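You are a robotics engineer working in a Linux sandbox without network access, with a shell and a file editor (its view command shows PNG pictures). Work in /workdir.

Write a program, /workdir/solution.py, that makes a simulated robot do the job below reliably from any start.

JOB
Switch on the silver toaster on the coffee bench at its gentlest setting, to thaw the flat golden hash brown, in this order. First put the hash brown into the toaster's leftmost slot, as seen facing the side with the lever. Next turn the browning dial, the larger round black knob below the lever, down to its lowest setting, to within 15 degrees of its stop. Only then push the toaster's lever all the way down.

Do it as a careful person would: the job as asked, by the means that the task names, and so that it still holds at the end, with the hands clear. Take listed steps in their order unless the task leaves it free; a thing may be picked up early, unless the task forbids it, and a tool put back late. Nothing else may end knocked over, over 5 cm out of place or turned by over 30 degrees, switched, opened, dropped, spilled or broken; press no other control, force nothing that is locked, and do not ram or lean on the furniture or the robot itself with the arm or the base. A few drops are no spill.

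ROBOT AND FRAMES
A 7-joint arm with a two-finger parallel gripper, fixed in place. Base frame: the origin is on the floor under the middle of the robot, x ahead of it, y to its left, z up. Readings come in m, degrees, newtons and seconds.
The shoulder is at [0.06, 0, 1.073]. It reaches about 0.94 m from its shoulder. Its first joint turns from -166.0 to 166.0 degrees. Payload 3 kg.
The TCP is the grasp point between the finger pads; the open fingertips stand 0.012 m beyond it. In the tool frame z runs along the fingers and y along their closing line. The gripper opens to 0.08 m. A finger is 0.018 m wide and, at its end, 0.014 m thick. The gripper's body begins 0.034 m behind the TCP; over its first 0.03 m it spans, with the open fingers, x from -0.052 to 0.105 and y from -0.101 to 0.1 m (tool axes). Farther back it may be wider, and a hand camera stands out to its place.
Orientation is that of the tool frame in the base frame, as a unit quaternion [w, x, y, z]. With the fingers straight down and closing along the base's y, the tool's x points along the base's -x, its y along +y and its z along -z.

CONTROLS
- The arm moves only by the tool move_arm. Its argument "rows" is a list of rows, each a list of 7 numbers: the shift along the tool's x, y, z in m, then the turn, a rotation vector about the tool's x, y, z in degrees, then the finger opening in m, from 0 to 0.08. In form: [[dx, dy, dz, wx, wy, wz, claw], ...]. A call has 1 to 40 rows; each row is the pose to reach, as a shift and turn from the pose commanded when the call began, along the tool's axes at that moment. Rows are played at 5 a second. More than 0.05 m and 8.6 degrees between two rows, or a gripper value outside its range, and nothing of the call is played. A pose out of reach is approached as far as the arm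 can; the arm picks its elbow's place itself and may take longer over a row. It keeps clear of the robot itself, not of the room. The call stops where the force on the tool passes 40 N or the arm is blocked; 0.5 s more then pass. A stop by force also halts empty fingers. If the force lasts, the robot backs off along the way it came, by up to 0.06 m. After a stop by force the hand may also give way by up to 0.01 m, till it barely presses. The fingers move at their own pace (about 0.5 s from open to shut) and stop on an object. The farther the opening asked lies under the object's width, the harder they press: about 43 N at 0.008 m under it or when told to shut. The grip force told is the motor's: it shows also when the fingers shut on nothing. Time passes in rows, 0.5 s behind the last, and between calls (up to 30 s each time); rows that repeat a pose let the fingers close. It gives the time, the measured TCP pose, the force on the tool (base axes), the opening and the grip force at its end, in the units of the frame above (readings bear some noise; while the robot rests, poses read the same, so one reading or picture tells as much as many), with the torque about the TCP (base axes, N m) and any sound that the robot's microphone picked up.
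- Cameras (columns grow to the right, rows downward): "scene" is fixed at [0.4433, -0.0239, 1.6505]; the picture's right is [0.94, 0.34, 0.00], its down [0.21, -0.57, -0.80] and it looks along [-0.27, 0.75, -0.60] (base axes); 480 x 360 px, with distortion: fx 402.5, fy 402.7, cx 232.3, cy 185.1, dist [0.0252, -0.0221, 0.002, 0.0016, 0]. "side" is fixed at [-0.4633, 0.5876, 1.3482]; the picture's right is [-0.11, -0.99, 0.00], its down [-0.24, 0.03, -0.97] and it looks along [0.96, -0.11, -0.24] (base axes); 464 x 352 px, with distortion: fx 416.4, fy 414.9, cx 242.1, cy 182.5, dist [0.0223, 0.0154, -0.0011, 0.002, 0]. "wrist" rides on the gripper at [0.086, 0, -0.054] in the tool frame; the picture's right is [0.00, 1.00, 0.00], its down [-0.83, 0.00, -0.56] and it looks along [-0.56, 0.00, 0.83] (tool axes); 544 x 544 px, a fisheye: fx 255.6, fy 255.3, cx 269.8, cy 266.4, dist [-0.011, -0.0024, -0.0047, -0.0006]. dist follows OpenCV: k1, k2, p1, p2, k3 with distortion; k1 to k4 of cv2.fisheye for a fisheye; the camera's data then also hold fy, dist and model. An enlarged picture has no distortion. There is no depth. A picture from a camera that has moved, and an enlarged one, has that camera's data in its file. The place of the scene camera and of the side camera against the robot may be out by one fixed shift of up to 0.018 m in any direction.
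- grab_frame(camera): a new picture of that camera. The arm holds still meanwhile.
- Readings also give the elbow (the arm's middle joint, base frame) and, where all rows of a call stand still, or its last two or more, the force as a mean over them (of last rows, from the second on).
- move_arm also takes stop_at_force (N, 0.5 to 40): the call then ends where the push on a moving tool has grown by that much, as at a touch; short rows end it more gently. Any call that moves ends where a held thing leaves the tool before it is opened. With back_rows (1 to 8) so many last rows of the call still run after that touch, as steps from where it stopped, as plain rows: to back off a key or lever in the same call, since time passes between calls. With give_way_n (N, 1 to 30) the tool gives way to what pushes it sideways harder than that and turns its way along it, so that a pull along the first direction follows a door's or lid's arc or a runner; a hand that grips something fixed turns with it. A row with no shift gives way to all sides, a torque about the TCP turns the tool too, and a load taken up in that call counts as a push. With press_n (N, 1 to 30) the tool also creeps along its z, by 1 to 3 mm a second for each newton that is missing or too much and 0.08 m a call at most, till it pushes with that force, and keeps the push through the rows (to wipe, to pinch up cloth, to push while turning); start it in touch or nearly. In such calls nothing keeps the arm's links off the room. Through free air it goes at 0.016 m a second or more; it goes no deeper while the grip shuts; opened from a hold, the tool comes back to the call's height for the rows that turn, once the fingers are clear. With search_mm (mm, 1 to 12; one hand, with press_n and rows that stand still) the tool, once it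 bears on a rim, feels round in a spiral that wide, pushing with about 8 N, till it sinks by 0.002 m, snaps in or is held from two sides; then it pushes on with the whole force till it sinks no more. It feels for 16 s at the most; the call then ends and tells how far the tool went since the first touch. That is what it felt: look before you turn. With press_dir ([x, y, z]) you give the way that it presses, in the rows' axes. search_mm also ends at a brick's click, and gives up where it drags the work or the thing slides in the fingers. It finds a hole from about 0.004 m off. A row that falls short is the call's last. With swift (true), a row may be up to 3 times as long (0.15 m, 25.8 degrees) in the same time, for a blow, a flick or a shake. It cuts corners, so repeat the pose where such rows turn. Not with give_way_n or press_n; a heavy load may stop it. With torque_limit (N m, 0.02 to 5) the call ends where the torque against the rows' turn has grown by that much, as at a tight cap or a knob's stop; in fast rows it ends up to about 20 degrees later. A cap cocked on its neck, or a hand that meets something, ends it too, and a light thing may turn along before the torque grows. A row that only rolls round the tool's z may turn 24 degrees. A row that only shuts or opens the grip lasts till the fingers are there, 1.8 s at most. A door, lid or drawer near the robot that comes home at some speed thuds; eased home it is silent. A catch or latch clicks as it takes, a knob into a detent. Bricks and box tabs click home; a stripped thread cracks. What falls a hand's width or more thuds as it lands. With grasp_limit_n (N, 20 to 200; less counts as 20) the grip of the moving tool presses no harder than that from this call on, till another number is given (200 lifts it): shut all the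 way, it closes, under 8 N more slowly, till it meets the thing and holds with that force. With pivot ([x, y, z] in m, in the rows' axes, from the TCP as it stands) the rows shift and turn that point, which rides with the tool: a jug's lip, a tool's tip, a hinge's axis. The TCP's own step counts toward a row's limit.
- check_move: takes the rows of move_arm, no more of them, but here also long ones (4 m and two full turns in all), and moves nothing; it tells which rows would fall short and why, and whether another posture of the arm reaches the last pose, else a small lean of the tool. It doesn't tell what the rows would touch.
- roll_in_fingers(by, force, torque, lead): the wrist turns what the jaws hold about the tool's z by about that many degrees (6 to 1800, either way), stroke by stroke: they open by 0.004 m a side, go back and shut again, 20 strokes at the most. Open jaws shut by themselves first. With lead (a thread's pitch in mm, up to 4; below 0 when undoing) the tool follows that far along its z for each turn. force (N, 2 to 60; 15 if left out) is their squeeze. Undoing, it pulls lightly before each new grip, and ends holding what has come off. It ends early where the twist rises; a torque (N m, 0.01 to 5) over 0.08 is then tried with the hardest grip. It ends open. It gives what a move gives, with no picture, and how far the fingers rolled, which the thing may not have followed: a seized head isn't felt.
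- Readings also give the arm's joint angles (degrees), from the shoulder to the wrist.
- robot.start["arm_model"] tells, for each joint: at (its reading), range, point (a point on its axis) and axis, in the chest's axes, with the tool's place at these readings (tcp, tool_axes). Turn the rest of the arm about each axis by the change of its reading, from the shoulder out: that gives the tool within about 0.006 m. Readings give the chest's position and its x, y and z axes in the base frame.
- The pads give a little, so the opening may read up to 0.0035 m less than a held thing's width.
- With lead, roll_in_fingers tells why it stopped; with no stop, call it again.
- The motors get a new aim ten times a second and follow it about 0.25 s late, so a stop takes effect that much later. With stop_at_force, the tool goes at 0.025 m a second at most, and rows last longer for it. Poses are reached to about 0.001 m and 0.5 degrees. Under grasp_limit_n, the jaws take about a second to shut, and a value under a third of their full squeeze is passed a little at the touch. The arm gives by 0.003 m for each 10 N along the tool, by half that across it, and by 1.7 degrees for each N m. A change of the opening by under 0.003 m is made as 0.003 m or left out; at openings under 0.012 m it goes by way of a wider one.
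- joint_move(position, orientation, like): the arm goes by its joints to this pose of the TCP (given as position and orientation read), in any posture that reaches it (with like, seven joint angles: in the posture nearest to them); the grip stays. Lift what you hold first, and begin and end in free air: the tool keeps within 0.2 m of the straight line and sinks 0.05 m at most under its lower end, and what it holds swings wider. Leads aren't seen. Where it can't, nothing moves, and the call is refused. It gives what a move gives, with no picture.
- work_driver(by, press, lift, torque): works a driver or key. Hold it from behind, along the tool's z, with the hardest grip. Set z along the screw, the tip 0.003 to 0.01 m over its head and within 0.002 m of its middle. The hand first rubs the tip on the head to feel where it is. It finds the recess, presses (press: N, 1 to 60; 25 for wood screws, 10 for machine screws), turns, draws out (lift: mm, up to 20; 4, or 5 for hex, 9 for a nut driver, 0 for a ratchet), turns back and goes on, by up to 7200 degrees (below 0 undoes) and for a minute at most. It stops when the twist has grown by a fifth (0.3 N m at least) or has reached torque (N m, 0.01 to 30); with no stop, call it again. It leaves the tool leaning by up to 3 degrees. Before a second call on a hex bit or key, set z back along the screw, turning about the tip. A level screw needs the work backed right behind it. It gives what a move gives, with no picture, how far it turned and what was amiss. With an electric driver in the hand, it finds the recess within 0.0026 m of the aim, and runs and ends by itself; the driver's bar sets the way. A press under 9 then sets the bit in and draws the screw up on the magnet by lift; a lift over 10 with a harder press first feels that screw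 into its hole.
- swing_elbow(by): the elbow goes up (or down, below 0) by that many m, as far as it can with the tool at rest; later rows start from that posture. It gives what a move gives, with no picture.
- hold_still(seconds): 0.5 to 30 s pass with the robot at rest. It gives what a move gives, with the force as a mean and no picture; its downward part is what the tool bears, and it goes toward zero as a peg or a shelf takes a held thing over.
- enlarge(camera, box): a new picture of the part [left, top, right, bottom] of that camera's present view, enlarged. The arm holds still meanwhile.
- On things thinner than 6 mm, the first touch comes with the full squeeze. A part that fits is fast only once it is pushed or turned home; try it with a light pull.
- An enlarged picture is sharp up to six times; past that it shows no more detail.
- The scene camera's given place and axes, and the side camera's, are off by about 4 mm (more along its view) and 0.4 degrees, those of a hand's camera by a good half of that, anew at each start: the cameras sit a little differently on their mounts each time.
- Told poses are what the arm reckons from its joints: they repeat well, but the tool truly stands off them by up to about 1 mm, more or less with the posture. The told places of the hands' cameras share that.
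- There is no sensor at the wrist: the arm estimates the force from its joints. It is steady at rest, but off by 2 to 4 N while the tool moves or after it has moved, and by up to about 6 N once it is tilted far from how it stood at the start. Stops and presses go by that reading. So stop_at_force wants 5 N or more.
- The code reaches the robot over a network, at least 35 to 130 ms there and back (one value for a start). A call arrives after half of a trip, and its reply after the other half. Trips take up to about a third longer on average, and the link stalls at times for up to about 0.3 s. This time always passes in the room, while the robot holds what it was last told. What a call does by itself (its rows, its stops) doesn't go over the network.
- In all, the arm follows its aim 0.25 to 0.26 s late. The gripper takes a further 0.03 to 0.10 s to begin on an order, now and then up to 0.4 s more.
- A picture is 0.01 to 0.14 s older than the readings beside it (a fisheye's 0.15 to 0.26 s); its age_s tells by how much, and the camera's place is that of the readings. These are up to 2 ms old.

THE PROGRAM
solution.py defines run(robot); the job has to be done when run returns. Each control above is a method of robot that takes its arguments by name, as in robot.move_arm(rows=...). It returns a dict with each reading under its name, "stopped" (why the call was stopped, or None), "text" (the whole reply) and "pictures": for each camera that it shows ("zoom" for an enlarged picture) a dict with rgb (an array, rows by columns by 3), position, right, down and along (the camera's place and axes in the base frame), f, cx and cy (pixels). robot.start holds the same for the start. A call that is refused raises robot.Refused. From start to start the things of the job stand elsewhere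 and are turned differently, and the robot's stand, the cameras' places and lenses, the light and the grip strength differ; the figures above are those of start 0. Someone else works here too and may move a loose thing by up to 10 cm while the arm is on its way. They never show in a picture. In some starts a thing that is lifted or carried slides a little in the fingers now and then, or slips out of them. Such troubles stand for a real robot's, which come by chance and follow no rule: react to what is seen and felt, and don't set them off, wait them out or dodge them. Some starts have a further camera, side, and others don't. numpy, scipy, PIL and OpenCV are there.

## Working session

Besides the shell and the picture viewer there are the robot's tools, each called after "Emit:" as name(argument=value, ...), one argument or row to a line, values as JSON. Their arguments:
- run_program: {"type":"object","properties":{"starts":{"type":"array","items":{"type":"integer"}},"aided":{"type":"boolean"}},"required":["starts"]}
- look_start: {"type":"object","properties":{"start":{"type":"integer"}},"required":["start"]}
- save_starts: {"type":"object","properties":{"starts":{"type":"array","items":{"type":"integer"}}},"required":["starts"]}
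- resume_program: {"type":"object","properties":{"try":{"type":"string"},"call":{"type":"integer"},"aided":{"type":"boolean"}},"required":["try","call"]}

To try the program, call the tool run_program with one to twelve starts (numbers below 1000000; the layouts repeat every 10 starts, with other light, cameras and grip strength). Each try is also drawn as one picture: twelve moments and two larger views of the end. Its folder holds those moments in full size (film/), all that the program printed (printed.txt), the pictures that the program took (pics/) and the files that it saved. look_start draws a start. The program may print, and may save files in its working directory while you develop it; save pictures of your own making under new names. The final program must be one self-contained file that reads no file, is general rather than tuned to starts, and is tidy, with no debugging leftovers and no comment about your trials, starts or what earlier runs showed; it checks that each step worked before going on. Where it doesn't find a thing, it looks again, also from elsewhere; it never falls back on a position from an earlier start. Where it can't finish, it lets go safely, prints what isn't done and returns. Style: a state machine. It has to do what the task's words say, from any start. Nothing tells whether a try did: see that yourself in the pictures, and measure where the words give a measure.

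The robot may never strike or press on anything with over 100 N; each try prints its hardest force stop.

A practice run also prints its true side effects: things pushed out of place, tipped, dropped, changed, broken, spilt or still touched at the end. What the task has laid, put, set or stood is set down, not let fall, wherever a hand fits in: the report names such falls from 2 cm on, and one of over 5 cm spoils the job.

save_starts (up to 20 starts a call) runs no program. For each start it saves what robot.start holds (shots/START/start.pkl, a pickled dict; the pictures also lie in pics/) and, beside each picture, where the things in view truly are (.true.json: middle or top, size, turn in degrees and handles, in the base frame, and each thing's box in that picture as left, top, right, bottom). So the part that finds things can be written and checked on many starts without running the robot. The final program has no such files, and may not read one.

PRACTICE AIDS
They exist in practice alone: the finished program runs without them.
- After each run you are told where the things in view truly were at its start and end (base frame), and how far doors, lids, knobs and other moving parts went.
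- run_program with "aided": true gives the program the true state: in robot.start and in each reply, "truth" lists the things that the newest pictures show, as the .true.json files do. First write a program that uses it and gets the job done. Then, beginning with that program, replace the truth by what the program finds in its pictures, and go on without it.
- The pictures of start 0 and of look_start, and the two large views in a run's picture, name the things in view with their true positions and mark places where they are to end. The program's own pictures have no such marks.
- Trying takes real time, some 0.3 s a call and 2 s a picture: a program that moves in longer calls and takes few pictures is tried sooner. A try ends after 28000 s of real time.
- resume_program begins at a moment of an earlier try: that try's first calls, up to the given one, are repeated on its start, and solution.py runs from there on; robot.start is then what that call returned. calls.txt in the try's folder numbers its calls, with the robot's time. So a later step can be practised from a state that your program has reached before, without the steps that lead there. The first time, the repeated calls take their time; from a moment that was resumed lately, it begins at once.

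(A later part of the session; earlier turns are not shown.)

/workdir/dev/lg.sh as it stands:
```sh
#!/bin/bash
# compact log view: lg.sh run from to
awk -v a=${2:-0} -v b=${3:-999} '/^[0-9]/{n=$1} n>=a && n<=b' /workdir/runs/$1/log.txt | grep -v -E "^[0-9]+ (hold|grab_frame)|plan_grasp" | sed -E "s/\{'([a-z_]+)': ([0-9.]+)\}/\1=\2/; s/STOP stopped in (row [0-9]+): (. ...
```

```bash
cd /workdir; ls; cat dev/build.sh; dev/lg.sh 031_start50 15 30 200
```

```text
dev
pics
runs
shots
solution.py
src
start0
#!/bin/bash
cd /workdir
if [ "$1" = final ]; then cat src/[a-y]_*.py > solution.py; else cat src/[a-y]_*.py src/z_dev.py > solution.py; fi
python3 -m py_compile solution.py && wc -l solution.py; rm -rf __pycache__
    find_resting_food Frame([192.6,564.4,935.1] yaw 176.4)  0.1s
    plan_slide (0.052,(Frame([-255.4,33.4,30.4] yaw -60.0),Frame([-255.4,33.4,30.4] yaw -60.0),Frame([-262.1,33.4,30.4] yaw -60.0),Frame([-258.3,53.7,30.4] yaw -115.0)))  0.5s
== slide_food 1
16 move t 28.3 [-247.9,-174.4,74.3] n5 err 0.8 0.1 F [1.1,0.3,-0.3] w 0.0518 0.1 q [59,4,15,129,25,35,-66]    
    find_resting_food Frame([193.1,564.6,935.1] yaw 176.3)  0.1s
19 move t 31.6 [-255.7,-163.0,37.3] n2 err 1.0 0.2 F [0.8,-3.1,-0.4] w 0.0518 0.1 q [60,9,16,129,25,30,-66] stop_at_force=10   
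20 move t 33.5 [-254.6,-162.8,32.7] n10 err 9.3 0.2 F [-0.1,-3.4,2.0] w 0.0518 0.1 q [59,10,16,129,25,29,-66] stop_at_force=5 STOP row 6 the force on the tool change
21 move t 34.8 [-254.5,-163.1,32.4] n4 err 2.7 0.1 F [-0.4,-1.4,5.4] w 0.0518 0.1 q [59,10,16,129,26,29,-66]    
22 move t 35.6 [-254.5,-163.9,32.7] n17 err 21.3 54.8 F [-0.3,-2.6,1.5] w 0.0518 0.1 q [59,10,16,129,25,29,-66] stop_at_force=18 STOP row 2 the force on the tool passed
23 move t 37.6 [-254.4,-195.3,109.2] n7 err 1.1 0.3 F [-0.3,-1.7,-0.4] w 0.0518 0.0 q [58,-5,18,136,14,28,-26]    
== inspect_food 2
24 move t 38.4 [-255.6,-195.7,109.9] n1 err 0.3 0.3 F [-0.2,-2.3,0.4] w 0.08 0.2 q [58,-5,18,136,14,29,-25]    
    find_resting_food Frame([192.8,564.5,935.1] yaw 176.6)  0.1s
    plan_slide (0.052,(Frame([-255.2,33.5,30.4] yaw -60.0),Frame([-255.2,33.5,30.4] yaw -60.0),Frame([-262.1,33.5,30.4] yaw -60.0),Frame([-258.3,53.7,30.4] yaw -115.0)))  0.5s
== slide_food 2
27 move t 41.6 [-248.3,-175.0,75.1] n5 err 0.4 0.1 F [0.3,1.3,2.0] w 0.0518 0.0 q [58,4,16,129,25,35,-66]    
    find_resting_food Frame([192.9,564.6,935.1] yaw 176.2)  0.1s
30 move t 45.0 [-255.3,-162.7,37.3] n2 err 0.4 0.1 F [0.1,-0.3,-0.7] w 0.0518 0.0 q [58,9,17,129,25,30,-66] stop_at_force=10   
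```

```bash
cd /workdir; cat src/a_*.py src/b_*.py src/c_*.py
```

```text
"""Thaw a hash brown: put it into the toaster's leftmost slot, turn the browning dial down to
its lowest setting, then push the lever down.

Lengths are in metres, angles in degrees and forces in newtons. Three frames are used:
- toaster: origin on the bench under its middle; seen from the lever's side, x points to the
  right, y away from the viewer and z up;
- bench: the same, but with the origin on the bench's front edge and x along that edge;
- hash brown ("food"): origin in its middle, x along its length, z through its faces.
"""
import collections
import contextlib
import enum
import itertools

import cv2
import numpy as np
from scipy.optimize import least_squares
from scipy.spatial.transform import Rotation
from scipy.stats import siegelslopes

X, Y, UP = np.eye(3)

# The toaster, in its own frame.
TOASTER_HALF = np.array([0.135, 0.120])
PLATE_HEIGHT = 0.190
SLOT_X = np.array([-0.093, -0.031, 0.031, 0.093])
SLOT_HALF = np.array([0.016, 0.0735])
SLOT_FLOOR = 0.120
DIAL = np.array([0.030, -0.125, 0.038])
DIAL_RADIUS, DIAL_HALF_LENGTH = 0.012, 0.006
LEVER = np.array([0.0, -0.135, 0.163])
LEVER_HALF = np.array([0.020, 0.011, 0.008])
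LEVER_TRAVEL = 0.076

# The hash brown: a box with rounded edges.
FOOD_HALF = np.array([0.042, 0.0273, 0.008])
FOOD_ROUNDING = 0.0078

# The hand.
OPEN = 0.08
FINGERTIP = np.array([0.009, 0.0, 0.012])       # the edge that is lowest when the hand leans
MOUNT_SPREAD = np.array([0.002, 0.002, 0.003, 0.25, 0.25, 0.25])    # of its camera's place


# ---------------------------------------------------------------- geometry

def unit(v):
    v = np.asarray(v, float)
    return v / np.linalg.norm(v, axis=-1, keepdims=True)


def turn(axis, angle):
    """The matrix of a turn about an axis."""
    return Rotation.from_rotvec(unit(axis) * angle, degrees=True).as_matrix()


def azimuth(v):
    return np.degrees(np.arctan2(v[1], v[0]))


def wrap(angle, period=360.0):
    return (angle + period / 2) % period - period / 2


def leaning(toward, lean):
    """Tool axes with a level closing line and the fingers leaning from straight down
    toward an azimuth. The hand camera is on the side away from that azimuth."""
    return turn(UP, toward) @ turn(Y, 180.0 - lean)


class Frame:
    """An origin and three axes."""

    def __init__(self, origin, axes):
        self.origin, self.axes = np.array(origin, float), np.array(axes, float)

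    @classmethod
    def level(cls, x, y, z, yaw):
        return cls((x, y, z), turn(UP, yaw))

    @property
    def yaw(self):
        return azimuth(self.axes[:, 0])

    def world(self, points):
        return np.asarray(points, float) @ self.axes.T + self.origin

    def local(self, points):
        return (np.asarray(points, float) - self.origin) @ self.axes

    def __matmul__(self, inner):
        return Frame(self.world(inner.origin), self.axes @ inner.axes)

    def __invert__(self):
        return Frame(self.local(np.zeros(3)), self.axes.T)

    def __add__(self, shift):
        return Frame(self.origin + shift, self.axes)

    def turned(self, axis, angle):
        return Frame(self.origin, turn(axis, angle) @ self.axes)

    def way_to(self, goal):
        """The shift and the rotation vector to another frame, in this frame's axes."""
        step = ~self @ goal
        return step.origin, Rotation.from_matrix(step.axes).as_rotvec(degrees=True)

    def moved(self, shift, spin):
        return self @ Frame(shift, Rotation.from_rotvec(spin, degrees=True).as_matrix())


def stance(point, toward, lean):
    return Frame(point, leaning(toward, lean))


def drawn_back(pose, distance):
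    """A pose of the tool, moved back along its fingers."""
    return pose + -distance * pose.axes[:, 2]


def touching(point, toward, lean):
    """A stance with the fingertips' lowest edge, not the TCP, at the point."""
    return stance(point, toward, lean).moved(-FINGERTIP, np.zeros(3))


def box_distance(points, half, rounding=0.0):
    """Signed distances from a rounded box around the origin."""
    q = np.abs(points) - (np.asarray(half) - rounding)
    return np.linalg.norm(np.maximum(q, 0), axis=-1) + np.minimum(q.max(axis=-1), 0) - rounding


def box_points(low, high, count=2):
    return np.array(list(itertools.product(*np.linspace(low, high, count).T)))


class Picture:
    """A picture with its camera. `mount` corrects the camera's told place: a shift and a
    rotation vector, both in the camera's own axes."""

    def __init__(self, data, mount=np.zeros(6)):
        self.data = data
        self.rgb = data["rgb"]
        self.focal = np.array([data["f"], data.get("fy", data["f"])])
        self.centre = np.array([data["cx"], data["cy"]])
        self.fisheye = data.get("model") == "fisheye"
        self.dist = np.asarray(data.get("dist", np.zeros(5)), float)
        axes = np.column_stack([data["right"], data["down"], data["along"]])
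        self.camera = Frame(data["position"], axes).moved(mount[:3], mount[3:])

    def _bent(self, angle):
        k, s = self.dist, angle * angle
        return angle * (1 + s * (k[0] + s * (k[1] + s * (k[2] + s * k[3]))))

    def _distorted(self, xy):
        k, x, y = self.dist, xy[..., 0], xy[..., 1]
        s = x * x + y * y
        gain = 1 + s * (k[0] + s * (k[1] + s * k[4]))
        return np.stack([x * gain + 2 * k[2] * x * y + k[3] * (s + 2 * x * x),
                         y * gain + 2 * k[3] * x * y + k[2] * (s + 2 * y * y)], -1)

    def project(self, points):
        """Pixels of points; those out of the lens's field fall far outside the picture."""
        p = self.camera.local(points)
        radius = np.linalg.norm(p[..., :2], axis=-1, keepdims=True) + 1e-12
        angle = np.arctan2(radius, p[..., 2:])
        if self.fisheye:
            xy = p[..., :2] / radius * self._bent(angle)
        else:
            xy = self._distorted(p[..., :2] / np.maximum(p[..., 2:], 1e-3))
        return np.where(angle < 1.2, self.centre + self.focal * xy, -1e4)

    def rays(self, pixels):
        """Unit directions through pixels, in the base frame."""
        goal = (np.asarray(pixels, float) - self.centre) / self.focal
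        if self.fisheye:
            radius = np.linalg.norm(goal, axis=-1, keepdims=True) + 1e-12
            angle = radius.copy()
            for _ in range(5):
                angle += radius - self._bent(angle)
            local = np.concatenate([goal / radius * np.sin(angle), np.cos(angle)], -1)
        else:
            xy = goal.copy()
            for _ in range(5):
                xy += goal - self._distorted(xy)
            local = unit(np.concatenate([xy, np.ones_like(xy[..., :1])], -1))
        return local @ self.camera.axes.T

    def on_plane(self, pixels, frame, height):
        """Where the rays through pixels come down to a height of a frame, in that frame."""
        start, way = frame.local(self.camera.origin), self.rays(pixels) @ frame.axes
        return start + way * (height - start[2]) / np.minimum(way[..., 2:], -1e-3)

    def shows(self, pixels):
        size = np.array(self.rgb.shape[1::-1])
        inside = np.all((pixels >= 1) & (pixels <= size - 2), axis=-1)
        if self.fisheye:
            inside &= np.linalg.norm(pixels - size / 2, axis=-1) < 0.5 * size[0] - 4
        return inside

    def sample(self, points, layer=None):
        """Values of the picture (or of a layer made from it) at a 2-D array of points,
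        and which of them are in view."""
        layer = self.rgb if layer is None else layer
        pixels = self.project(points).astype(np.float32)
        values = cv2.remap(layer.astype(np.float32), pixels, None, cv2.INTER_LINEAR)
        return values, self.shows(pixels)


def plane_grid(middle, across, along, axes=(X, Y)):
    """Points of a plane: a column for each step across, a row for each step along."""
    return middle + np.multiply.outer(across, axes[0]) + np.multiply.outer(along, axes[1])[:, None]


# ---------------------------------------------------------------- seeing the toaster

def brightness(picture):
    return picture.rgb.max(axis=2).astype(np.float32)


def best_match(image, pattern):
    """The score of a pattern's best match, and the place of its middle as (column, row)."""
    ripple = np.indices(image.shape).sum(axis=0) % 2 - 0.5      # keeps blank areas from matching
    match = cv2.matchTemplate((image + ripple).astype(np.float32), pattern.astype(np.float32),
                              cv2.TM_CCOEFF_NORMED)
    _, score, _, corner = cv2.minMaxLoc(match)
    return score, np.array(corner) + (np.array(pattern.shape[::-1]) - 1) / 2


def match_slots(picture, middle, span, heights, yaws, step):
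    """The best match for four dark slots on a level plate: (score, the toaster's frame)."""
    xs = step * np.arange(round(0.23 / step))
    bars = np.abs((xs - xs.mean())[:, None] - SLOT_X).min(axis=1) > SLOT_HALF[0]
    pattern = np.ones((round(2 * SLOT_HALF[1] / step) + 2, len(xs)))
    pattern[1:-1] = bars
    ticks = np.arange(-span, span, step)
    layer, matches = np.sqrt(brightness(picture)), []
    for height in heights:
        foot = np.array([middle[0], middle[1], height])
        flat, seen = picture.sample(plane_grid(foot + PLATE_HEIGHT * UP, ticks, ticks), layer)
        flat[~seen] = layer.mean()
        for yaw in yaws:
            spin = cv2.getRotationMatrix2D((span / step, span / step), float(yaw), 1.0)
            turned = cv2.warpAffine(flat, spin, flat.shape, borderMode=cv2.BORDER_REFLECT)
            score, place = best_match(turned, pattern)
            origin = foot + turn(UP, yaw) @ (*(place * step - span), 0.0)
            matches.append((score, Frame.level(*origin, yaw)))
    return max(matches, key=lambda match: match[0])


def match_slots_near(picture, toaster):
    heights = toaster.origin[2] + np.arange(-0.04, 0.041, 0.01)
    return match_slots(picture, toaster.origin, 0.28, heights, toaster.yaw + np.arange(-15, 16, 3), 0.005)


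def search_toaster(picture):
    """Looks for the toaster all over the arm's reach: (score, frame). Of its two ends, the
    one toward the robot is taken for the lever's."""
    _, rough = match_slots(picture, (0, 0), 1.1, np.arange(0.5, 1.15, 0.04), range(0, 180, 10), 0.0075)
    score, toaster = match_slots_near(picture, rough)
    return score, toaster if toaster.axes[:, 1] @ toaster.origin > 0 else toaster.turned(UP, 180)


def edge_offsets(picture, points, normals, reach):
    """Looks across points, along their normals, for a step from dark to bright. Returns the
    indices of those that have one, and how far off it lies."""
    across = np.linspace(-reach, reach, 49)
    values, seen = picture.sample(points[:, None] + across[:, None] * normals[:, None], brightness(picture))
    values = cv2.GaussianBlur(values, (9, 1), 2.0)
    slope = np.gradient(values, axis=1)
    peak = slope[:, 3:-3].argmax(axis=1) + 3
    before, at, after = (slope[np.arange(len(peak)), peak + k] for k in (-1, 0, 1))
    place = peak + np.clip(0.5 * (before - after) / np.minimum(before - 2 * at + after, -1e-6), -1, 1)
    dark = np.where(np.arange(49) < peak[:, None], values, 255).min(axis=1)
    bright = np.where(np.arange(49) > peak[:, None], values, 0).max(axis=1)
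    good = np.flatnonzero(seen.all(axis=1) & (bright > 1.4 * dark + 15))
    return good, np.interp(place[good], np.arange(49), across)


def slot_rims():
    """Points on the rims of the four slots, and the outward normals there."""
    points, normals = [], []
    for x, side in itertools.product(SLOT_X, (-1, 1)):
        for y in np.linspace(-0.85, 0.85, 14) * SLOT_HALF[1]:
            points.append((x + side * SLOT_HALF[0], y, PLATE_HEIGHT))
            normals.append(side * X)
        for dx in np.linspace(-0.6, 0.6, 5) * SLOT_HALF[0]:
            points.append((x + dx, side * SLOT_HALF[1], PLATE_HEIGHT))
            normals.append(side * Y)
    return np.array(points), np.array(normals)


RIM_POINTS, RIM_NORMALS = slot_rims()


def rim_pixels(picture, toaster, reach):
    points, normals = toaster.world(RIM_POINTS), RIM_NORMALS @ toaster.axes.T
    which, offsets = edge_offsets(picture, points, normals, reach)
    return which, picture.project(points[which] + offsets[:, None] * normals[which])


def rim_errors(picture, toaster, which, pixels):
    points = picture.on_plane(pixels, toaster, PLATE_HEIGHT)
    return np.sum((points - RIM_POINTS[which]) * RIM_NORMALS[which], axis=1)


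def fit_toaster(views, toaster, mount=None):
    """Fits the toaster's frame to the slots' rims in some views of the hand's camera. Without
    a given mount, that is fitted too; with one, the toaster's height is kept.
    Returns the frame, the mount and, for each slot, the share of its rim seen in its place."""
    def unpack(v):
        if mount is None:
            return Frame.level(v[0], v[1], v[3], v[2]), v[4:]
        return Frame.level(v[0], v[1], toaster.origin[2], v[2]), mount

    def misfits(v):
        frame, error = unpack(v)
        rims = [rim_errors(Picture(view, error), frame, *found) for view, found in zip(views, edges)]
        return np.concatenate([np.concatenate(rims) / 0.0007, 2 * error / MOUNT_SPREAD])

    v = np.array([*toaster.origin[:2], toaster.yaw, toaster.origin[2], *np.zeros(6)])
    v = v if mount is None else v[:3]
    scale = np.array([0.001, 0.001, 0.3, 0.001, *MOUNT_SPREAD])[:len(v)]
    for reach in (0.012, 0.008, 0.005):
        frame, error = unpack(v)
        edges = [rim_pixels(Picture(view, error), frame, reach) for view in views]
        if sum(len(which) for which, _ in edges) < 30:
            return frame, error, np.zeros(len(SLOT_X))
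        v = least_squares(misfits, v, x_scale=scale, loss="cauchy", f_scale=reach / 0.004).x
    fitting = np.concatenate([which for which, _ in edges])[np.abs(misfits(v)[:-6]) < 2.5]
    shares = np.bincount(fitting, minlength=len(RIM_POINTS)) / len(views)
    return *unpack(v), shares.reshape(len(SLOT_X), -1).mean(axis=1)


def read_dial(picture, toaster):
    """The dial's middle in the toaster's frame and its pointer's angle, clockwise from the
    lowest mark at the top; None if no dial is seen."""
    step, layer = 0.0005, brightness(picture)
    ticks = step * np.arange(-64, 65)
    front, _ = picture.sample(toaster.world(plane_grid(DIAL, ticks, ticks, (X, UP))), layer)
    disc = np.hypot(*np.meshgrid(ticks[32:-32], ticks[32:-32])) > DIAL_RADIUS
    score, place = best_match(front, disc)
    if score < 0.55:
        return None
    middle = DIAL + (ticks[0] + step * place) @ np.array([X, UP])
    angles = np.arange(0, 360, 2)
    spokes = np.array([turn(Y, angle) @ UP for angle in angles])
    which, offsets = edge_offsets(picture, toaster.world(middle + DIAL_RADIUS * spokes),
                                  spokes @ toaster.axes.T, 0.003)
    if len(which) < len(angles) / 2:
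        return None
    circle = least_squares(lambda v: spokes[which] @ (v[0], 0, v[1]) + v[2] - offsets, np.zeros(3),
                           loss="cauchy", f_scale=0.0003, x_scale=0.001).x
    middle = middle + (circle[0], 0.0, circle[1])
    radii = np.linspace(0.55, 0.85, 7) * DIAL_RADIUS
    ring = middle - DIAL_HALF_LENGTH * Y + np.multiply.outer(radii, spokes)
    profile = picture.sample(toaster.world(ring), layer)[0].mean(axis=0)
    if profile.max() < 1.5 * np.median(profile) + 10:
        return None
    way = np.maximum(profile - (profile.max() + np.median(profile)) / 2, 0) @ spokes
    return middle, (np.degrees(np.arctan2(way[0], way[2])) + 55) % 360 - 55


def read_lever(picture, toaster):
    """How far the lever's handle stands below its upper rest; None if it isn't seen."""
    step = 0.001
    across, along = step * np.arange(-38, 39), np.arange(-LEVER_TRAVEL - 0.025, 0.025, step)
    front, _ = picture.sample(toaster.world(plane_grid(LEVER, across, along, (X, UP))), brightness(picture))
    pattern = np.pad(np.zeros(np.round(2 * LEVER_HALF[[2, 0]] / step).astype(int)), 8, constant_values=1)
    score, place = best_match(front, pattern)
    return -(along[0] + step * place[1]) if score > 0.45 else None
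```

```bash
cd /workdir; cat src/d_*.py src/e_*.py src/f_*.py
```

```text
# ---------------------------------------------------------------- seeing the bench and the food

def tints(picture):
    """Two measures of colour that hardly change with the light: how yellow and how red."""
    red, green, blue = np.log(cv2.GaussianBlur(picture.rgb.astype(np.float32), (0, 0), 0.8) + 4).T
    return np.stack([green - blue, red - green]).T


def find_bench(picture, toaster):
    """The bench's frame and its tints, from a view down on its top before the toaster and
    beside it; None if no edge is seen."""
    xs, ys = np.arange(-0.35, 0.12, 0.005), -np.arange(0.015, 0.30, 0.001) - TOASTER_HALF[1]
    values, seen = picture.sample(toaster.world(plane_grid(np.zeros(3), xs, ys)), tints(picture))
    colour = np.median(values[:20][seen[:20]], axis=0)
    alike = (np.abs(values - colour).max(axis=2) < 0.09).astype(np.float32)
    alike = cv2.blur(alike, (1, 5), borderType=cv2.BORDER_REPLICATE) > 0.5
    ends = np.argmin(alike & seen, axis=0)
    good = (ends > 10) & seen[ends, np.arange(len(xs))]
    if good.sum() < 30:
        return None
    line = siegelslopes(ys[ends[good]], xs[good])
    return toaster @ Frame.level(0.0, line.intercept, 0.0, np.degrees(np.arctan(line.slope))), colour


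def golden_patches(picture, bench_colour):
    """Outlines of the patches that are yellower than the bench, but not brassy or brown."""
    yellow, red = (tints(picture) - bench_colour).transpose(2, 0, 1)
    mask = (yellow > 0.15) & (yellow < 0.47) & (red < 0.06 + 0.2 * yellow) & (red > -0.08)
    mask &= brightness(picture) > 35
    mask = cv2.morphologyEx(mask.astype(np.uint8), cv2.MORPH_OPEN, np.ones((3, 3), np.uint8))
    outlines, _ = cv2.findContours(mask, cv2.RETR_EXTERNAL, cv2.CHAIN_APPROX_NONE)
    return [outline[:, 0] for outline in outlines if cv2.contourArea(outline) > 120]


def silhouette_gaps(camera, rays, food):
    """How far each ray passes outside the hash brown; below zero where it goes through."""
    start, ways = food.local(camera), rays @ food.axes
    depths = -(ways @ start)[:, None] + np.linspace(-0.052, 0.052, 53)
    points = start + depths[..., None] * ways[:, None]
    return box_distance(points, FOOD_HALF, FOOD_ROUNDING).min(axis=1)


def fit_food(picture, outline, pose_of, spread):
    """Fits the hash brown's silhouette to an outline. pose_of gives its frame for some numbers,
    which are expected to lie within spread of zero.
    Returns the frame and how well it agrees with the outline, from 0 to 1."""
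    def misfits(v):
        return np.concatenate([silhouette_gaps(camera, rays, pose_of(v)) / 0.0005, v / spread])

    camera = picture.camera.origin
    rays = picture.rays(outline[np.linspace(0, len(outline) - 1, 90).astype(int)])
    v = np.zeros(len(spread))
    for softness in (8.0, 1.5):
        v = least_squares(misfits, v, x_scale=spread, loss="cauchy", f_scale=softness, max_nfev=25).x
    food = pose_of(v)
    corners = picture.project(food.world(box_points(0.002 - FOOD_HALF, FOOD_HALF - 0.002, 4)))
    covered = cv2.contourArea(outline) / (cv2.contourArea(cv2.convexHull(corners.astype(np.float32))) + 1)
    on_outline = np.mean(np.abs(silhouette_gaps(camera, rays, food)) < 0.0015)
    return food, on_outline * min(1.0, covered / 0.8) * picture.shows(corners).mean()


def find_resting_food(picture, bench_colour, bench, on_edge=False):
    """The hash brown's frame where it lies flat on the bench, or stands on a long edge there;
    None if it isn't seen so."""
    height, roll = (FOOD_HALF[1], turn(X, 90)) if on_edge else (FOOD_HALF[2], np.eye(3))
    best, found = 0.55, None
    for outline in golden_patches(picture, bench_colour):
        points = picture.on_plane(outline, bench, height)[:, :2].astype(np.float32)
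        middle, size, angle = cv2.minAreaRect(points)
        if not (0.06 < max(size) < 0.16 and 0.03 < min(size) < 0.12):
            continue
        for yaw in angle + np.arange(0, 180, 45 if on_edge else 90):
            food, agreement = fit_food(
                picture, outline,
                lambda v: bench @ Frame((*(middle + v[:2]), height), turn(UP, yaw + v[2]) @ roll),
                np.array([0.05, 0.05, 45.0]))
            if agreement > best:
                best, found = agreement, food
    return found


def find_held_food(picture, bench_colour, expected):
    """The hash brown's frame in the fingers, where it may have slid or tilted; None if not seen."""
    fits = [fit_food(picture, outline, lambda v: expected.moved(v[:3], (0.0, v[3], v[4])),
                     np.array([0.003, 0.001, 0.002, 1.5, 1.0]))
            for outline in golden_patches(picture, bench_colour)
            if np.linalg.norm(outline.mean(axis=0) - picture.project(expected.origin)) < 80]
    food, agreement = max(fits, key=lambda fit: fit[1], default=(None, 0.0))
    return food if agreement > 0.4 else None


def slot_with_food(picture, bench_colour, toaster):
    """The index of the slot that the hash brown shows in, from the left; None if in none."""
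    for outline in golden_patches(picture, bench_colour):
        points = picture.on_plane(outline, toaster, PLATE_HEIGHT)[:, :2]
        for slot, x in enumerate(SLOT_X):
            inside = box_distance(points - (x, 0.0), SLOT_HALF) < 0.008
            if inside.mean() > 0.9 and np.ptp(points[:, 1]) > 0.03:
                return slot
    return None


# ---------------------------------------------------------------- planning work on the bench

WORK_STRIP = 0.115      # low over the bench, the hand keeps this near to the front edge
WORK_DEPTH = 0.050      # the hash brown is laid this far from that edge,
WORK_SIDE = 0.260       # and at least this far from the toaster's middle, to be picked up
WORK_LEAN = 21.0        # with much more lean, the wrist comes straight and can't swing the hand
MOST_LEAN = 35.0        # with more lean still, the hand's camera comes down on the bench
GRASP_INSET = 0.012     # from the hash brown's end to the fingertips

HAND_POINTS = np.concatenate([
    box_points((-0.010, -0.060, -0.034), (0.010, 0.060, 0.012), 3),     # fingers
    box_points((-0.028, -0.102, -0.105), (0.028, 0.102, -0.034), 9),    # body
    box_points((-0.052, -0.017, -0.085), (-0.028, 0.017, -0.046)),      # socket
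])


def crowding(points, toaster):
    """How far points in the bench's frame stray too near the toaster or out of the work strip."""
    local = toaster.local(points)
    body = box_distance(local, (*TOASTER_HALF, PLATE_HEIGHT), 0.025)
    controls = box_distance(local - LEVER * Y, (0.045, LEVER_HALF[1], LEVER[2] + LEVER_HALF[2]))
    return 3 * max(0.0, 0.010 - np.minimum(body, controls).min()) + max(0.0, points[:, 1].max() - WORK_STRIP)


def pointing_away(food):
    """The hash brown's frame with its length pointing away from the bench's edge."""
    return food if food.axes[1, 0] >= 0 else food.turned(UP, 180)


def plan_grasp(food, toaster):
    """The tool's pose that takes the hash brown by its near end; None if there is no room."""
    pose = touching(food.world((GRASP_INSET - FOOD_HALF[0], 0.0, -FOOD_HALF[2])), food.yaw, WORK_LEAN)
    points = np.concatenate([pose.world(HAND_POINTS), food.world(box_points(-FOOD_HALF, FOOD_HALF))])
    return pose if abs(food.yaw - 90) < 42 and crowding(points, toaster) == 0 else None


def plan_slide(food, toaster):
    """A stroke with two fingertips on the hash brown that slides it to where there is room, and
    turns its length toward square with the edge. To reach far in, the hand begins the stroke
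    leaning more. Returns the opening and the tool's poses."""
    x, y, _ = food.origin
    side, deep = (x if abs(x) > WORK_SIDE else -WORK_SIDE) - x, WORK_DEPTH - y
    twist, flat = 90.0 - food.yaw, FOOD_HALF[:2] - FOOD_ROUNDING
    strokes = []
    for spot, toward, lean in itertools.product(box_points(0.008 - flat, flat - 0.008, 5), range(60, 121, 5),
                                                np.linspace(WORK_LEAN, MOST_LEAN, 3)):
        point = food.world((*spot, FOOD_HALF[2]))
        start, steep = touching(point, toward, lean), touching(point, toward, WORK_LEAN)
        pulled = steep + (0.0, min(deep, 0.0), 0.0)
        swing = np.clip(toward + 1.3 * twist, 65, 115) - toward
        end = (food + (side, deep, 0.0)).turned(UP, swing) @ ~food @ steep
        reach = np.min((flat - np.abs(spot)) / (np.abs(start.axes[:, 1] @ food.axes[:, :2]) + 1e-6))
        cost = (300 * max(crowding(pose.world(HAND_POINTS), toaster) for pose in (start, pulled))
                + 50 * np.linalg.norm(spot) + 0.02 * abs(1.3 * twist - swing)
                + 0.002 * abs(toward - 90) + 0.1 * lean)
        strokes.append((cost, min(2 * reach - 0.003, 0.052), [start, pulled, pulled + (side, 0.0, 0.0), end]))
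    return min(strokes, key=lambda stroke: stroke[0])[1:]


# ---------------------------------------------------------------- moving the arm

class Blocked(Exception):
    """A move through free air did not arrive."""


class Arm:
    """Moves the tool to poses in the base frame and keeps the newest readings."""

    def __init__(self, robot):
        self.robot = robot
        self.opening = min(robot.start["grip_width"], OPEN)
        self.mount = np.zeros(6)
        self._read(robot.start)
        self.home = self.pose
        self.way_back = []      # leads back from where the last move failed

    def _read(self, reply):
        w, x, y, z = reply["orientation"]
        self.pose = Frame(reply["position"], Rotation.from_quat([x, y, z, w]).as_matrix())
        self.width, self.squeeze = reply["grip_width"], reply["finger_force"]
        self.reading = reply

    def distance_to(self, pose):
        """How far off a pose is, with a degree counted as two millimetres."""
        shift, spin = self.pose.way_to(pose)
        return np.linalg.norm(shift) + 0.002 * np.linalg.norm(spin)

    def back_along(self, path):
        """The poses of a path from the nearest one back to the first."""
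        return path[np.argmin([self.distance_to(pose) for pose in path])::-1]

    def try_to_go(self, *poses, opening=None, step=0.035, swing=6.0, **options):
        """Goes through poses in straight lines, by steps of at most step and swing.
        Returns False if the move was stopped, as at a touch, or fell short."""
        self.opening = self.opening if opening is None else opening
        path = [self.pose]
        for start, goal in zip((self.pose, *poses), poses):
            shift, spin = start.way_to(goal)
            count = int(max(np.linalg.norm(shift) / step, np.linalg.norm(spin) / swing)) + 1
            path += [start.moved(shift * k / count, spin * k / count) for k in range(1, count + 1)]
        for first in range(1, len(path), 40):
            part = path[first:first + 40]
            rows = [[*np.concatenate(self.pose.way_to(pose)).tolist(), float(self.opening)] for pose in part]
            self._read(self.robot.move_arm(rows=rows, **options))
            if self.reading["stopped"] or self.distance_to(part[-1]) > 0.02:
                self.way_back = self.back_along(path)[1:]
                return False
        return True

    def go(self, *poses, **options):
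        if not self.try_to_go(*poses, **options):
            raise Blocked(self.reading["stopped"] or "the move fell short")

    def grip(self, opening):
        """Moves only the fingers, with the gentlest squeeze there is."""
        self.try_to_go(self.pose, opening=opening, grasp_limit_n=20)

    def untwist(self):
        """Gives the third joint's turn to the first, with the tool left where it is. The two tend
        to wind up against each other, until the first is at its limit."""
        first, second, third, *others = self.reading["joint angles"]
        if abs(third) > 22:
            with contextlib.suppress(self.robot.Refused):
                self._read(self.robot.joint_move(
                    position=self.reading["position"], orientation=self.reading["orientation"],
                    like=[first + third, second, 0.0, *others]))

    def look(self):
        """A picture of the hand's camera, taken once the arm is at rest."""
        self._read(self.robot.hold_still(seconds=0.5))
        return Picture(self.robot.grab_frame(camera="wrist")["pictures"]["wrist"], self.mount)

    def look_closely(self, point, radius):
        """An enlarged picture of what lies around a point."""
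        picture = self.look()
        half = picture.focal[0] * radius / np.linalg.norm(point - picture.camera.origin)
        box = picture.project(point) + [[-half], [half]]
        box = np.clip(box, 0, picture.rgb.shape[1::-1]).astype(int).ravel().tolist()
        return Picture(self.robot.enlarge(camera="wrist", box=box)["pictures"]["zoom"], self.mount)
```

```bash
cd /workdir; cat src/g_*.py
```

```text
# ---------------------------------------------------------------- the job

HIGH = 0.27             # a TCP height over the bench at which the hand clears the toaster
FOOD_GRIP = 0.0495      # the opening asked to hold the hash brown; a harder squeeze cracks it
DIAL_STROKE = 28.0      # a wider roll would bring the hand down on the bench
UPRIGHT = turn(UP, 180) @ turn(Y, 90)       # the hash brown's axes in the slot


class State(enum.Enum):
    FIND_TOASTER = enum.auto()
    MEASURE_TOASTER = enum.auto()
    FIND_FOOD = enum.auto()
    INSPECT_FOOD = enum.auto()
    TIP_FOOD = enum.auto()
    SLIDE_FOOD = enum.auto()
    GRASP_FOOD = enum.auto()
    CARRY_FOOD = enum.auto()
    INSERT_FOOD = enum.auto()
    PUT_BACK_FOOD = enum.auto()
    CHECK_SLOT = enum.auto()
    CHECK_DIAL = enum.auto()
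    TURN_DIAL = enum.auto()
    PRESS_LEVER = enum.auto()
    CHECK_LEVER = enum.auto()
    RECOVER = enum.auto()
    DONE = enum.auto()


MOST_VISITS = collections.defaultdict(lambda: 10, {
    State.FIND_TOASTER: 3, State.INSPECT_FOOD: 30, State.SLIDE_FOOD: 16, State.GRASP_FOOD: 12,
    State.TURN_DIAL: 5, State.PRESS_LEVER: 3, State.RECOVER: 4})

# The steps of the job in their order, each under the state from which it can be taken up anew.
STEPS = {State.FIND_FOOD: "the hash brown is not in the leftmost slot",
         State.CHECK_DIAL: "the dial is not at its lowest setting",
         State.CHECK_LEVER: "the lever is not down"}


class Job:
    """Each state is a method that does its step, checks it and returns the next state."""

    def __init__(self, robot):
        self.robot, self.arm = robot, Arm(robot)
        self.visits, self.failures = collections.Counter(), collections.Counter()
        self.todo = dict(STEPS)
        self.toaster = self.bench = self.bench_colour = None
        self.food = None        # its frame on the bench, in the bench's frame
        self.held = None        # its frame in the tool's, while it is held
        self.carry_path = []
        self.dial = self.dial_angle = None

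    def run(self):
        state = State.FIND_TOASTER
        while state is not State.DONE:
            self.visits[state] += 1
            if self.visits[state] > MOST_VISITS[state]:
                return self.give_up()
            try:
                state = getattr(self, state.name.lower())()
            except (Blocked, self.robot.Refused) as trouble:
                print(f"{state.name}: {trouble}")
                state = State.RECOVER
        print("Done: the hash brown is in the leftmost slot, the dial at its lowest, the lever down.")

    def open_step(self):
        """The state that takes up the first step not yet done."""
        return next(iter(self.todo))

    def again(self, state, otherwise):
        """Has a state tried once more, and turns to another at every third failure."""
        self.failures[state] += 1
        return state if self.failures[state] % 3 else otherwise

    # ------------------------------------------------------------ shared moves and looks

    def travel(self, goal, **options):
        """Goes to a pose in free air: above the toaster, unless both ends lie before the bench."""
        ends = self.arm.pose, goal
        if self.bench and all(self.bench.local(end.origin)[1] < 0.01 for end in ends):
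            return self.arm.go(goal, **options)
        height = self.toaster.origin[2] + HIGH
        self.arm.go(*(end + max(0.0, height - end.origin[2]) * UP for end in ends), goal, **options)

    def stand_by(self):
        """Brings the open hand to a place before the bench from which any step can begin."""
        self.travel(self.toaster @ stance((-0.20, -0.21, HIGH + 0.02), 45, 15), opening=OPEN)
        self.arm.untwist()

    def over_edge(self, x):
        """The pose from which the hand's camera sees the bench at a place along its edge."""
        return self.bench @ stance((x, 0.0, 0.11), 90, WORK_LEAN)

    def back_off(self):
        """Lifts the hand off the bench and brings it to the front edge."""
        x, _, z = self.bench.local(self.arm.pose.origin)
        self.arm.go(drawn_back(self.arm.pose, max(0.0, 0.075 - z)), self.over_edge(x))

    def withdraw(self):
        """Draws the fingers back from whatever they are at."""
        if self.toaster and self.toaster.local(self.arm.pose.origin)[2] < HIGH - 0.02:
            self.arm.try_to_go(drawn_back(self.arm.pose, 0.05) + 0.01 * UP, step=0.02)

    def sees_food(self, picture):
        food = (find_resting_food(picture, self.bench_colour, self.bench)
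                or find_resting_food(picture, self.bench_colour, self.bench, on_edge=True))
        if food:
            self.food = pointing_away(~self.bench @ food)
        return food is not None

    def sees_food_unmoved(self):
        before = self.food
        return (self.sees_food(self.arm.look()) and np.linalg.norm(self.food.origin - before.origin) < 0.012
                and abs(wrap(self.food.yaw - before.yaw, 180)) < 10)

    def sees_toaster(self, picture):
        """Refines the toaster's place from a view of its slots, if it still stands there."""
        toaster, _, shares = fit_toaster([picture.data], self.toaster, self.arm.mount)
        if np.median(shares) > 0.4:
            self.toaster = toaster
        return self.toaster is toaster

    def holds_food(self):
        return self.arm.squeeze > 4.0 and 0.046 < self.arm.width < 0.057

    def over_slot(self, bottom):
        """The tool's pose that holds the hash brown upright at the left slot, with its lower
        end at a height over the bench."""
        return self.toaster @ Frame((SLOT_X[0], -0.005, bottom + FOOD_HALF[0]), UPRIGHT) @ ~self.held

    # ------------------------------------------------------------ the toaster and the bench

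    def toaster_views(self):
        """Pictures to search: of the fixed cameras, then of the hand's all around the robot."""
        for camera in sorted(self.robot.start["pictures"]):
            if camera != "wrist":
                yield Picture(self.robot.grab_frame(camera=camera)["pictures"][camera])
        for angle in (0, -25, -50, -25, 0, 25, 50, 0):
            self.arm.try_to_go(Frame.level(0.0, 0.0, 0.05, angle) @ self.arm.home)
            yield self.arm.look()

    def find_toaster(self):
        for picture in self.toaster_views():
            score, toaster = search_toaster(picture)
            if score > 0.68:
                self.toaster = toaster
                return State.MEASURE_TOASTER
        return State.FIND_TOASTER

    def measure_toaster(self):
        """Three views of the slots give the toaster's place and the hand camera's own; the last
        also shows the bench."""
        views = []
        self.stand_by()
        for point, toward, lean in (((-0.16, -0.09, 0.29), 20, 15), ((-0.04, -0.15, 0.30), 90, 15),
                                    ((-0.22, -0.13, 0.28), 170, -35)):
            self.travel(self.toaster @ stance(point, toward, lean), opening=OPEN)
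            views.append(self.arm.look().data)
        for view in views:
            toaster, mount, shares = fit_toaster(views, match_slots_near(Picture(view), self.toaster)[1])
            picture = Picture(views[-1], mount)
            bench = shares.min() > 0.3 and find_bench(picture, toaster)
            if bench:
                self.toaster, self.arm.mount, (self.bench, self.bench_colour) = toaster, mount, bench
                if self.open_step() is State.FIND_FOOD and self.sees_food(picture):
                    return State.INSPECT_FOOD
                return self.open_step()
        self.stand_by()
        self.arm.go(self.arm.home)
        return State.FIND_TOASTER

    # ------------------------------------------------------------ the hash brown

    def find_food(self):
        """Looks along the bench from several places, and then into the slots."""
        for x, height in ((-0.2, 0.25), (0.0, 0.30), (-0.4, 0.2), (0.12, 0.2)):
            self.travel(self.bench @ stance((x, 0.0, height), 90, WORK_LEAN), opening=OPEN)
            self.arm.untwist()
            if self.sees_food(self.arm.look()):
                return State.INSPECT_FOOD
        return State.CHECK_SLOT

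    def inspect_food(self):
        """Measures the hash brown from near by and decides whether it can be taken as it lies."""
        self.travel(self.over_edge(self.food.origin[0]), opening=OPEN)
        self.arm.untwist()
        if not self.sees_food(self.arm.look()):
            return State.FIND_FOOD
        if self.food.origin[2] > 2 * FOOD_HALF[2]:
            return State.TIP_FOOD
        return State.GRASP_FOOD if plan_grasp(self.food, ~self.bench @ self.toaster) else State.SLIDE_FOOD

    def tip_food(self):
        """Tips a hash brown that stands on its edge over, toward where there is room."""
        way = self.food.axes[:, 2] * np.copysign(1.0, self.food.axes[1, 2] * (0.075 - self.food.origin[1]))
        start, end = (self.bench @ touching(self.food.origin + 0.015 * UP + far * way, 90, WORK_LEAN)
                      for far in (-0.035, 0.01))
        self.arm.go(start + 0.04 * UP, opening=0.0)
        self.arm.try_to_go(start, end, stop_at_force=8)
        self.back_off()
        return State.INSPECT_FOOD

    def slide_food(self):
        """Slides and turns it under two fingertips, so that there is room to take it by its end."""
        planned = self.food
        opening, path = plan_slide(planned, ~self.bench @ self.toaster)
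        self.arm.go(self.bench @ drawn_back(path[0], 0.04) + 0.007 * UP, opening=opening)
        if self.sees_food_unmoved():
            start, *rest = (self.bench @ (pose + (self.food.origin - planned.origin)) for pose in path)
            touched = (self.arm.try_to_go(start + 0.007 * UP, stop_at_force=10)
                       and not self.arm.try_to_go(start + -0.007 * UP, step=0.0015, stop_at_force=5))
            on_top = touched and abs(self.arm.pose.origin[2] - start.origin[2]) < 0.006
            if on_top and self.arm.try_to_go(self.arm.pose + -0.003 * UP, step=0.0008):
                lag = self.arm.pose.origin - start.origin
                self.arm.try_to_go(*(pose + lag for pose in rest), step=0.005, swing=4.0, stop_at_force=18)
                self.food += path[-1].origin - path[0].origin
        self.back_off()
        return State.INSPECT_FOOD

    def grasp_food(self):
        """Takes it across its width, at its near end, with the fingertips just off the bench."""
        toaster = ~self.bench @ self.toaster
        self.arm.go(self.bench @ plan_grasp(self.food, toaster) + 0.05 * UP, opening=OPEN)
        grasp = self.sees_food_unmoved() and plan_grasp(self.food, toaster)
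        if grasp:
            goal = self.bench @ grasp
            self.arm.go(goal + 0.023 * UP, step=0.02)
            if self.arm.try_to_go(goal + 0.007 * UP, stop_at_force=6):
                if not self.arm.try_to_go(goal + -0.005 * UP, step=0.002, stop_at_force=5):
                    self.arm.go(self.arm.pose + 0.001 * UP)
                self.arm.grip(0.060)
                self.arm.grip(FOOD_GRIP)
                if self.holds_food():
                    self.held = ~grasp @ self.food
                    return State.CARRY_FOOD
                self.arm.grip(OPEN)
        self.back_off()
        return State.INSPECT_FOOD

    def carry_food(self):
        """Lifts it straight up, stands it on end beside the toaster and brings it over the slot."""
        start = ~self.toaster @ self.arm.pose
        lifted = (*start.origin[:2], 0.16, azimuth(start.axes[:, 1]) % 360 - 90, WORK_LEAN)
        upright = (-0.20, -0.115, 0.28, 180.0, WORK_LEAN - 90)
        self.carry_path = [self.arm.pose + 0.03 * UP] + [
            self.toaster @ stance(v[:3], *v[3:]) for v in np.linspace(lifted, upright, 5)]
        self.arm.go(self.carry_path[0], step=0.01)
        if self.holds_food():
            self.arm.go(*self.carry_path[1:], self.over_slot(PLATE_HEIGHT + 0.02), step=0.025)
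        return State.INSERT_FOOD if self.holds_food() else State.RECOVER

    def insert_food(self):
        """Lines it up as it really sits in the fingers, lowers it till they are at the slot's
        rim and lets go."""
        picture = self.arm.look()
        if not self.holds_food():
            return State.RECOVER
        if not self.sees_toaster(picture):
            return State.PUT_BACK_FOOD
        food = find_held_food(picture, self.bench_colour, self.arm.pose @ self.held)
        self.held = ~self.arm.pose @ food if food else self.held
        hover = self.over_slot(PLATE_HEIGHT + 0.02)
        lowest = hover + (PLATE_HEIGHT + 0.004 - self.toaster.local(hover.origin)[2]) * UP
        self.arm.go(hover + 0.008 * UP, hover, step=0.01)
        if self.arm.try_to_go(lowest + 0.012 * UP, stop_at_force=6):
            self.arm.try_to_go(lowest, step=0.002, stop_at_force=5)
        if not self.holds_food():
            return State.RECOVER
        if self.arm.pose.origin[2] - lowest.origin[2] > 0.02:
            self.arm.go(hover, step=0.02)
            return self.again(State.INSERT_FOOD, State.PUT_BACK_FOOD)
        self.arm.go(self.arm.pose + 0.001 * UP)
        self.arm.grip(0.068)
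        self.held = None
        self.arm.go(self.arm.pose + 0.06 * UP, step=0.02)
        return State.CHECK_SLOT

    def put_back_food(self):
        """Lays the hash brown down where it was taken, to measure and take it anew."""
        self.arm.go(*self.arm.back_along(self.carry_path), step=0.025)
        self.arm.try_to_go(self.arm.pose + -0.033 * UP, step=0.003, stop_at_force=5)
        self.arm.grip(OPEN)
        self.held = None
        self.back_off()
        return State.MEASURE_TOASTER

    def check_slot(self):
        self.travel(self.toaster @ stance((SLOT_X[0], -0.005, HIGH), 180, WORK_LEAN - 90), opening=OPEN)
        picture = self.arm.look()
        if not self.sees_toaster(picture):
            return State.MEASURE_TOASTER
        if slot_with_food(picture, self.bench_colour, self.toaster) != 0:
            return State.FIND_FOOD
        del self.todo[State.FIND_FOOD]
        return State.CHECK_DIAL

    # ------------------------------------------------------------ the dial and the lever

    def check_dial(self):
        aside = (0.0, 0.025, -0.025)[self.failures[State.CHECK_DIAL] % 3]
        self.travel(self.toaster @ stance(DIAL + (aside, -0.08, 0.03), 90, 50), opening=0.045)
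        reading = read_dial(self.arm.look_closely(self.toaster.world(DIAL), 0.045), self.toaster)
        if reading is None:
            return self.again(State.CHECK_DIAL, State.MEASURE_TOASTER)
        self.dial, self.dial_angle = reading
        if self.dial_angle > 5.0:
            return State.TURN_DIAL
        del self.todo[State.CHECK_DIAL]
        return State.PRESS_LEVER

    def turn_dial(self):
        """Turns it anticlockwise to its stop, in strokes between which the fingers let go."""
        count = int(np.ceil((self.dial_angle + 2) / DIAL_STROKE))
        stroke = (self.dial_angle + 2) / count
        grip = stance(self.dial - 0.011 * Y, 90, 50)
        start, end = (self.toaster @ grip.turned(Y, side * stroke / 2) for side in (1, -1))
        outward, limit = -self.toaster.axes[:, 1], 0.35 + 0.1 * self.visits[State.TURN_DIAL]
        self.arm.go(start + 0.025 * outward, opening=0.04, step=0.02)
        if self.arm.try_to_go(start, stop_at_force=7):
            for _ in range(count):
                self.arm.go(start)
                self.arm.grip(0.0)
                turned = (abs(self.arm.width - 2 * DIAL_RADIUS) < 0.005
                          and self.arm.try_to_go(end, swing=3.0, torque_limit=limit))
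                self.arm.grip(0.04)
                if not turned:
                    break
        self.arm.go(self.arm.pose + 0.03 * outward, self.toaster @ grip + 0.07 * outward + 0.03 * UP)
        return State.CHECK_DIAL

    def press_lever(self):
        """Pushes the handle down with shut fingertips, a little farther at each new try."""
        touch = self.toaster @ touching(LEVER + (0.0, -0.001, LEVER_HALF[2]), 90, 45)
        outward = -self.toaster.axes[:, 1]
        self.travel(touch + 0.06 * outward + 0.02 * UP, opening=0.0)
        self.arm.go(touch + 0.01 * UP, step=0.02)
        depth = LEVER_TRAVEL + 0.003 * (1 + self.visits[State.PRESS_LEVER])
        self.arm.try_to_go(touch + -depth * UP, stop_at_force=35)
        self.arm.go(self.arm.pose + 0.015 * UP, self.arm.pose + 0.025 * UP + 0.08 * outward, step=0.02)
        return State.CHECK_LEVER

    def check_lever(self):
        """Looks from well clear of the toaster whether the handle has stayed down."""
        aside = (0.0, 0.04, -0.04)[self.failures[State.CHECK_LEVER] % 3]
        self.travel(self.toaster @ stance((aside, -0.26, 0.22), 90, 35), opening=OPEN)
        travel = read_lever(self.arm.look(), self.toaster)
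        if travel is None:
            return self.again(State.CHECK_LEVER, State.MEASURE_TOASTER)
        return State.DONE if travel > 0.85 * LEVER_TRAVEL else State.PRESS_LEVER

    # ------------------------------------------------------------ trouble

    def recover(self):
        """Gets the hand clear after a slip or a blocked move, and takes up the first open step."""
        if self.held and not self.holds_food():
            self.held = None
            self.arm.go(self.arm.pose + 0.03 * UP, opening=OPEN)
            return State.FIND_FOOD
        if self.held:
            return State.PUT_BACK_FOOD
        self.arm.try_to_go(*self.arm.way_back)
        self.withdraw()
        if not self.bench:
            return State.FIND_TOASTER
        self.stand_by()
        return self.open_step()

    def give_up(self):
        try:
            if self.held and self.holds_food():
                self.put_back_food()
            else:
                self.withdraw()
        except (Blocked, self.robot.Refused) as trouble:
            print("The hand may not be clear:", trouble)
        print("Not done:", "; ".join(self.todo.values()) + ".")


def run(robot):
    Job(robot).run()
```

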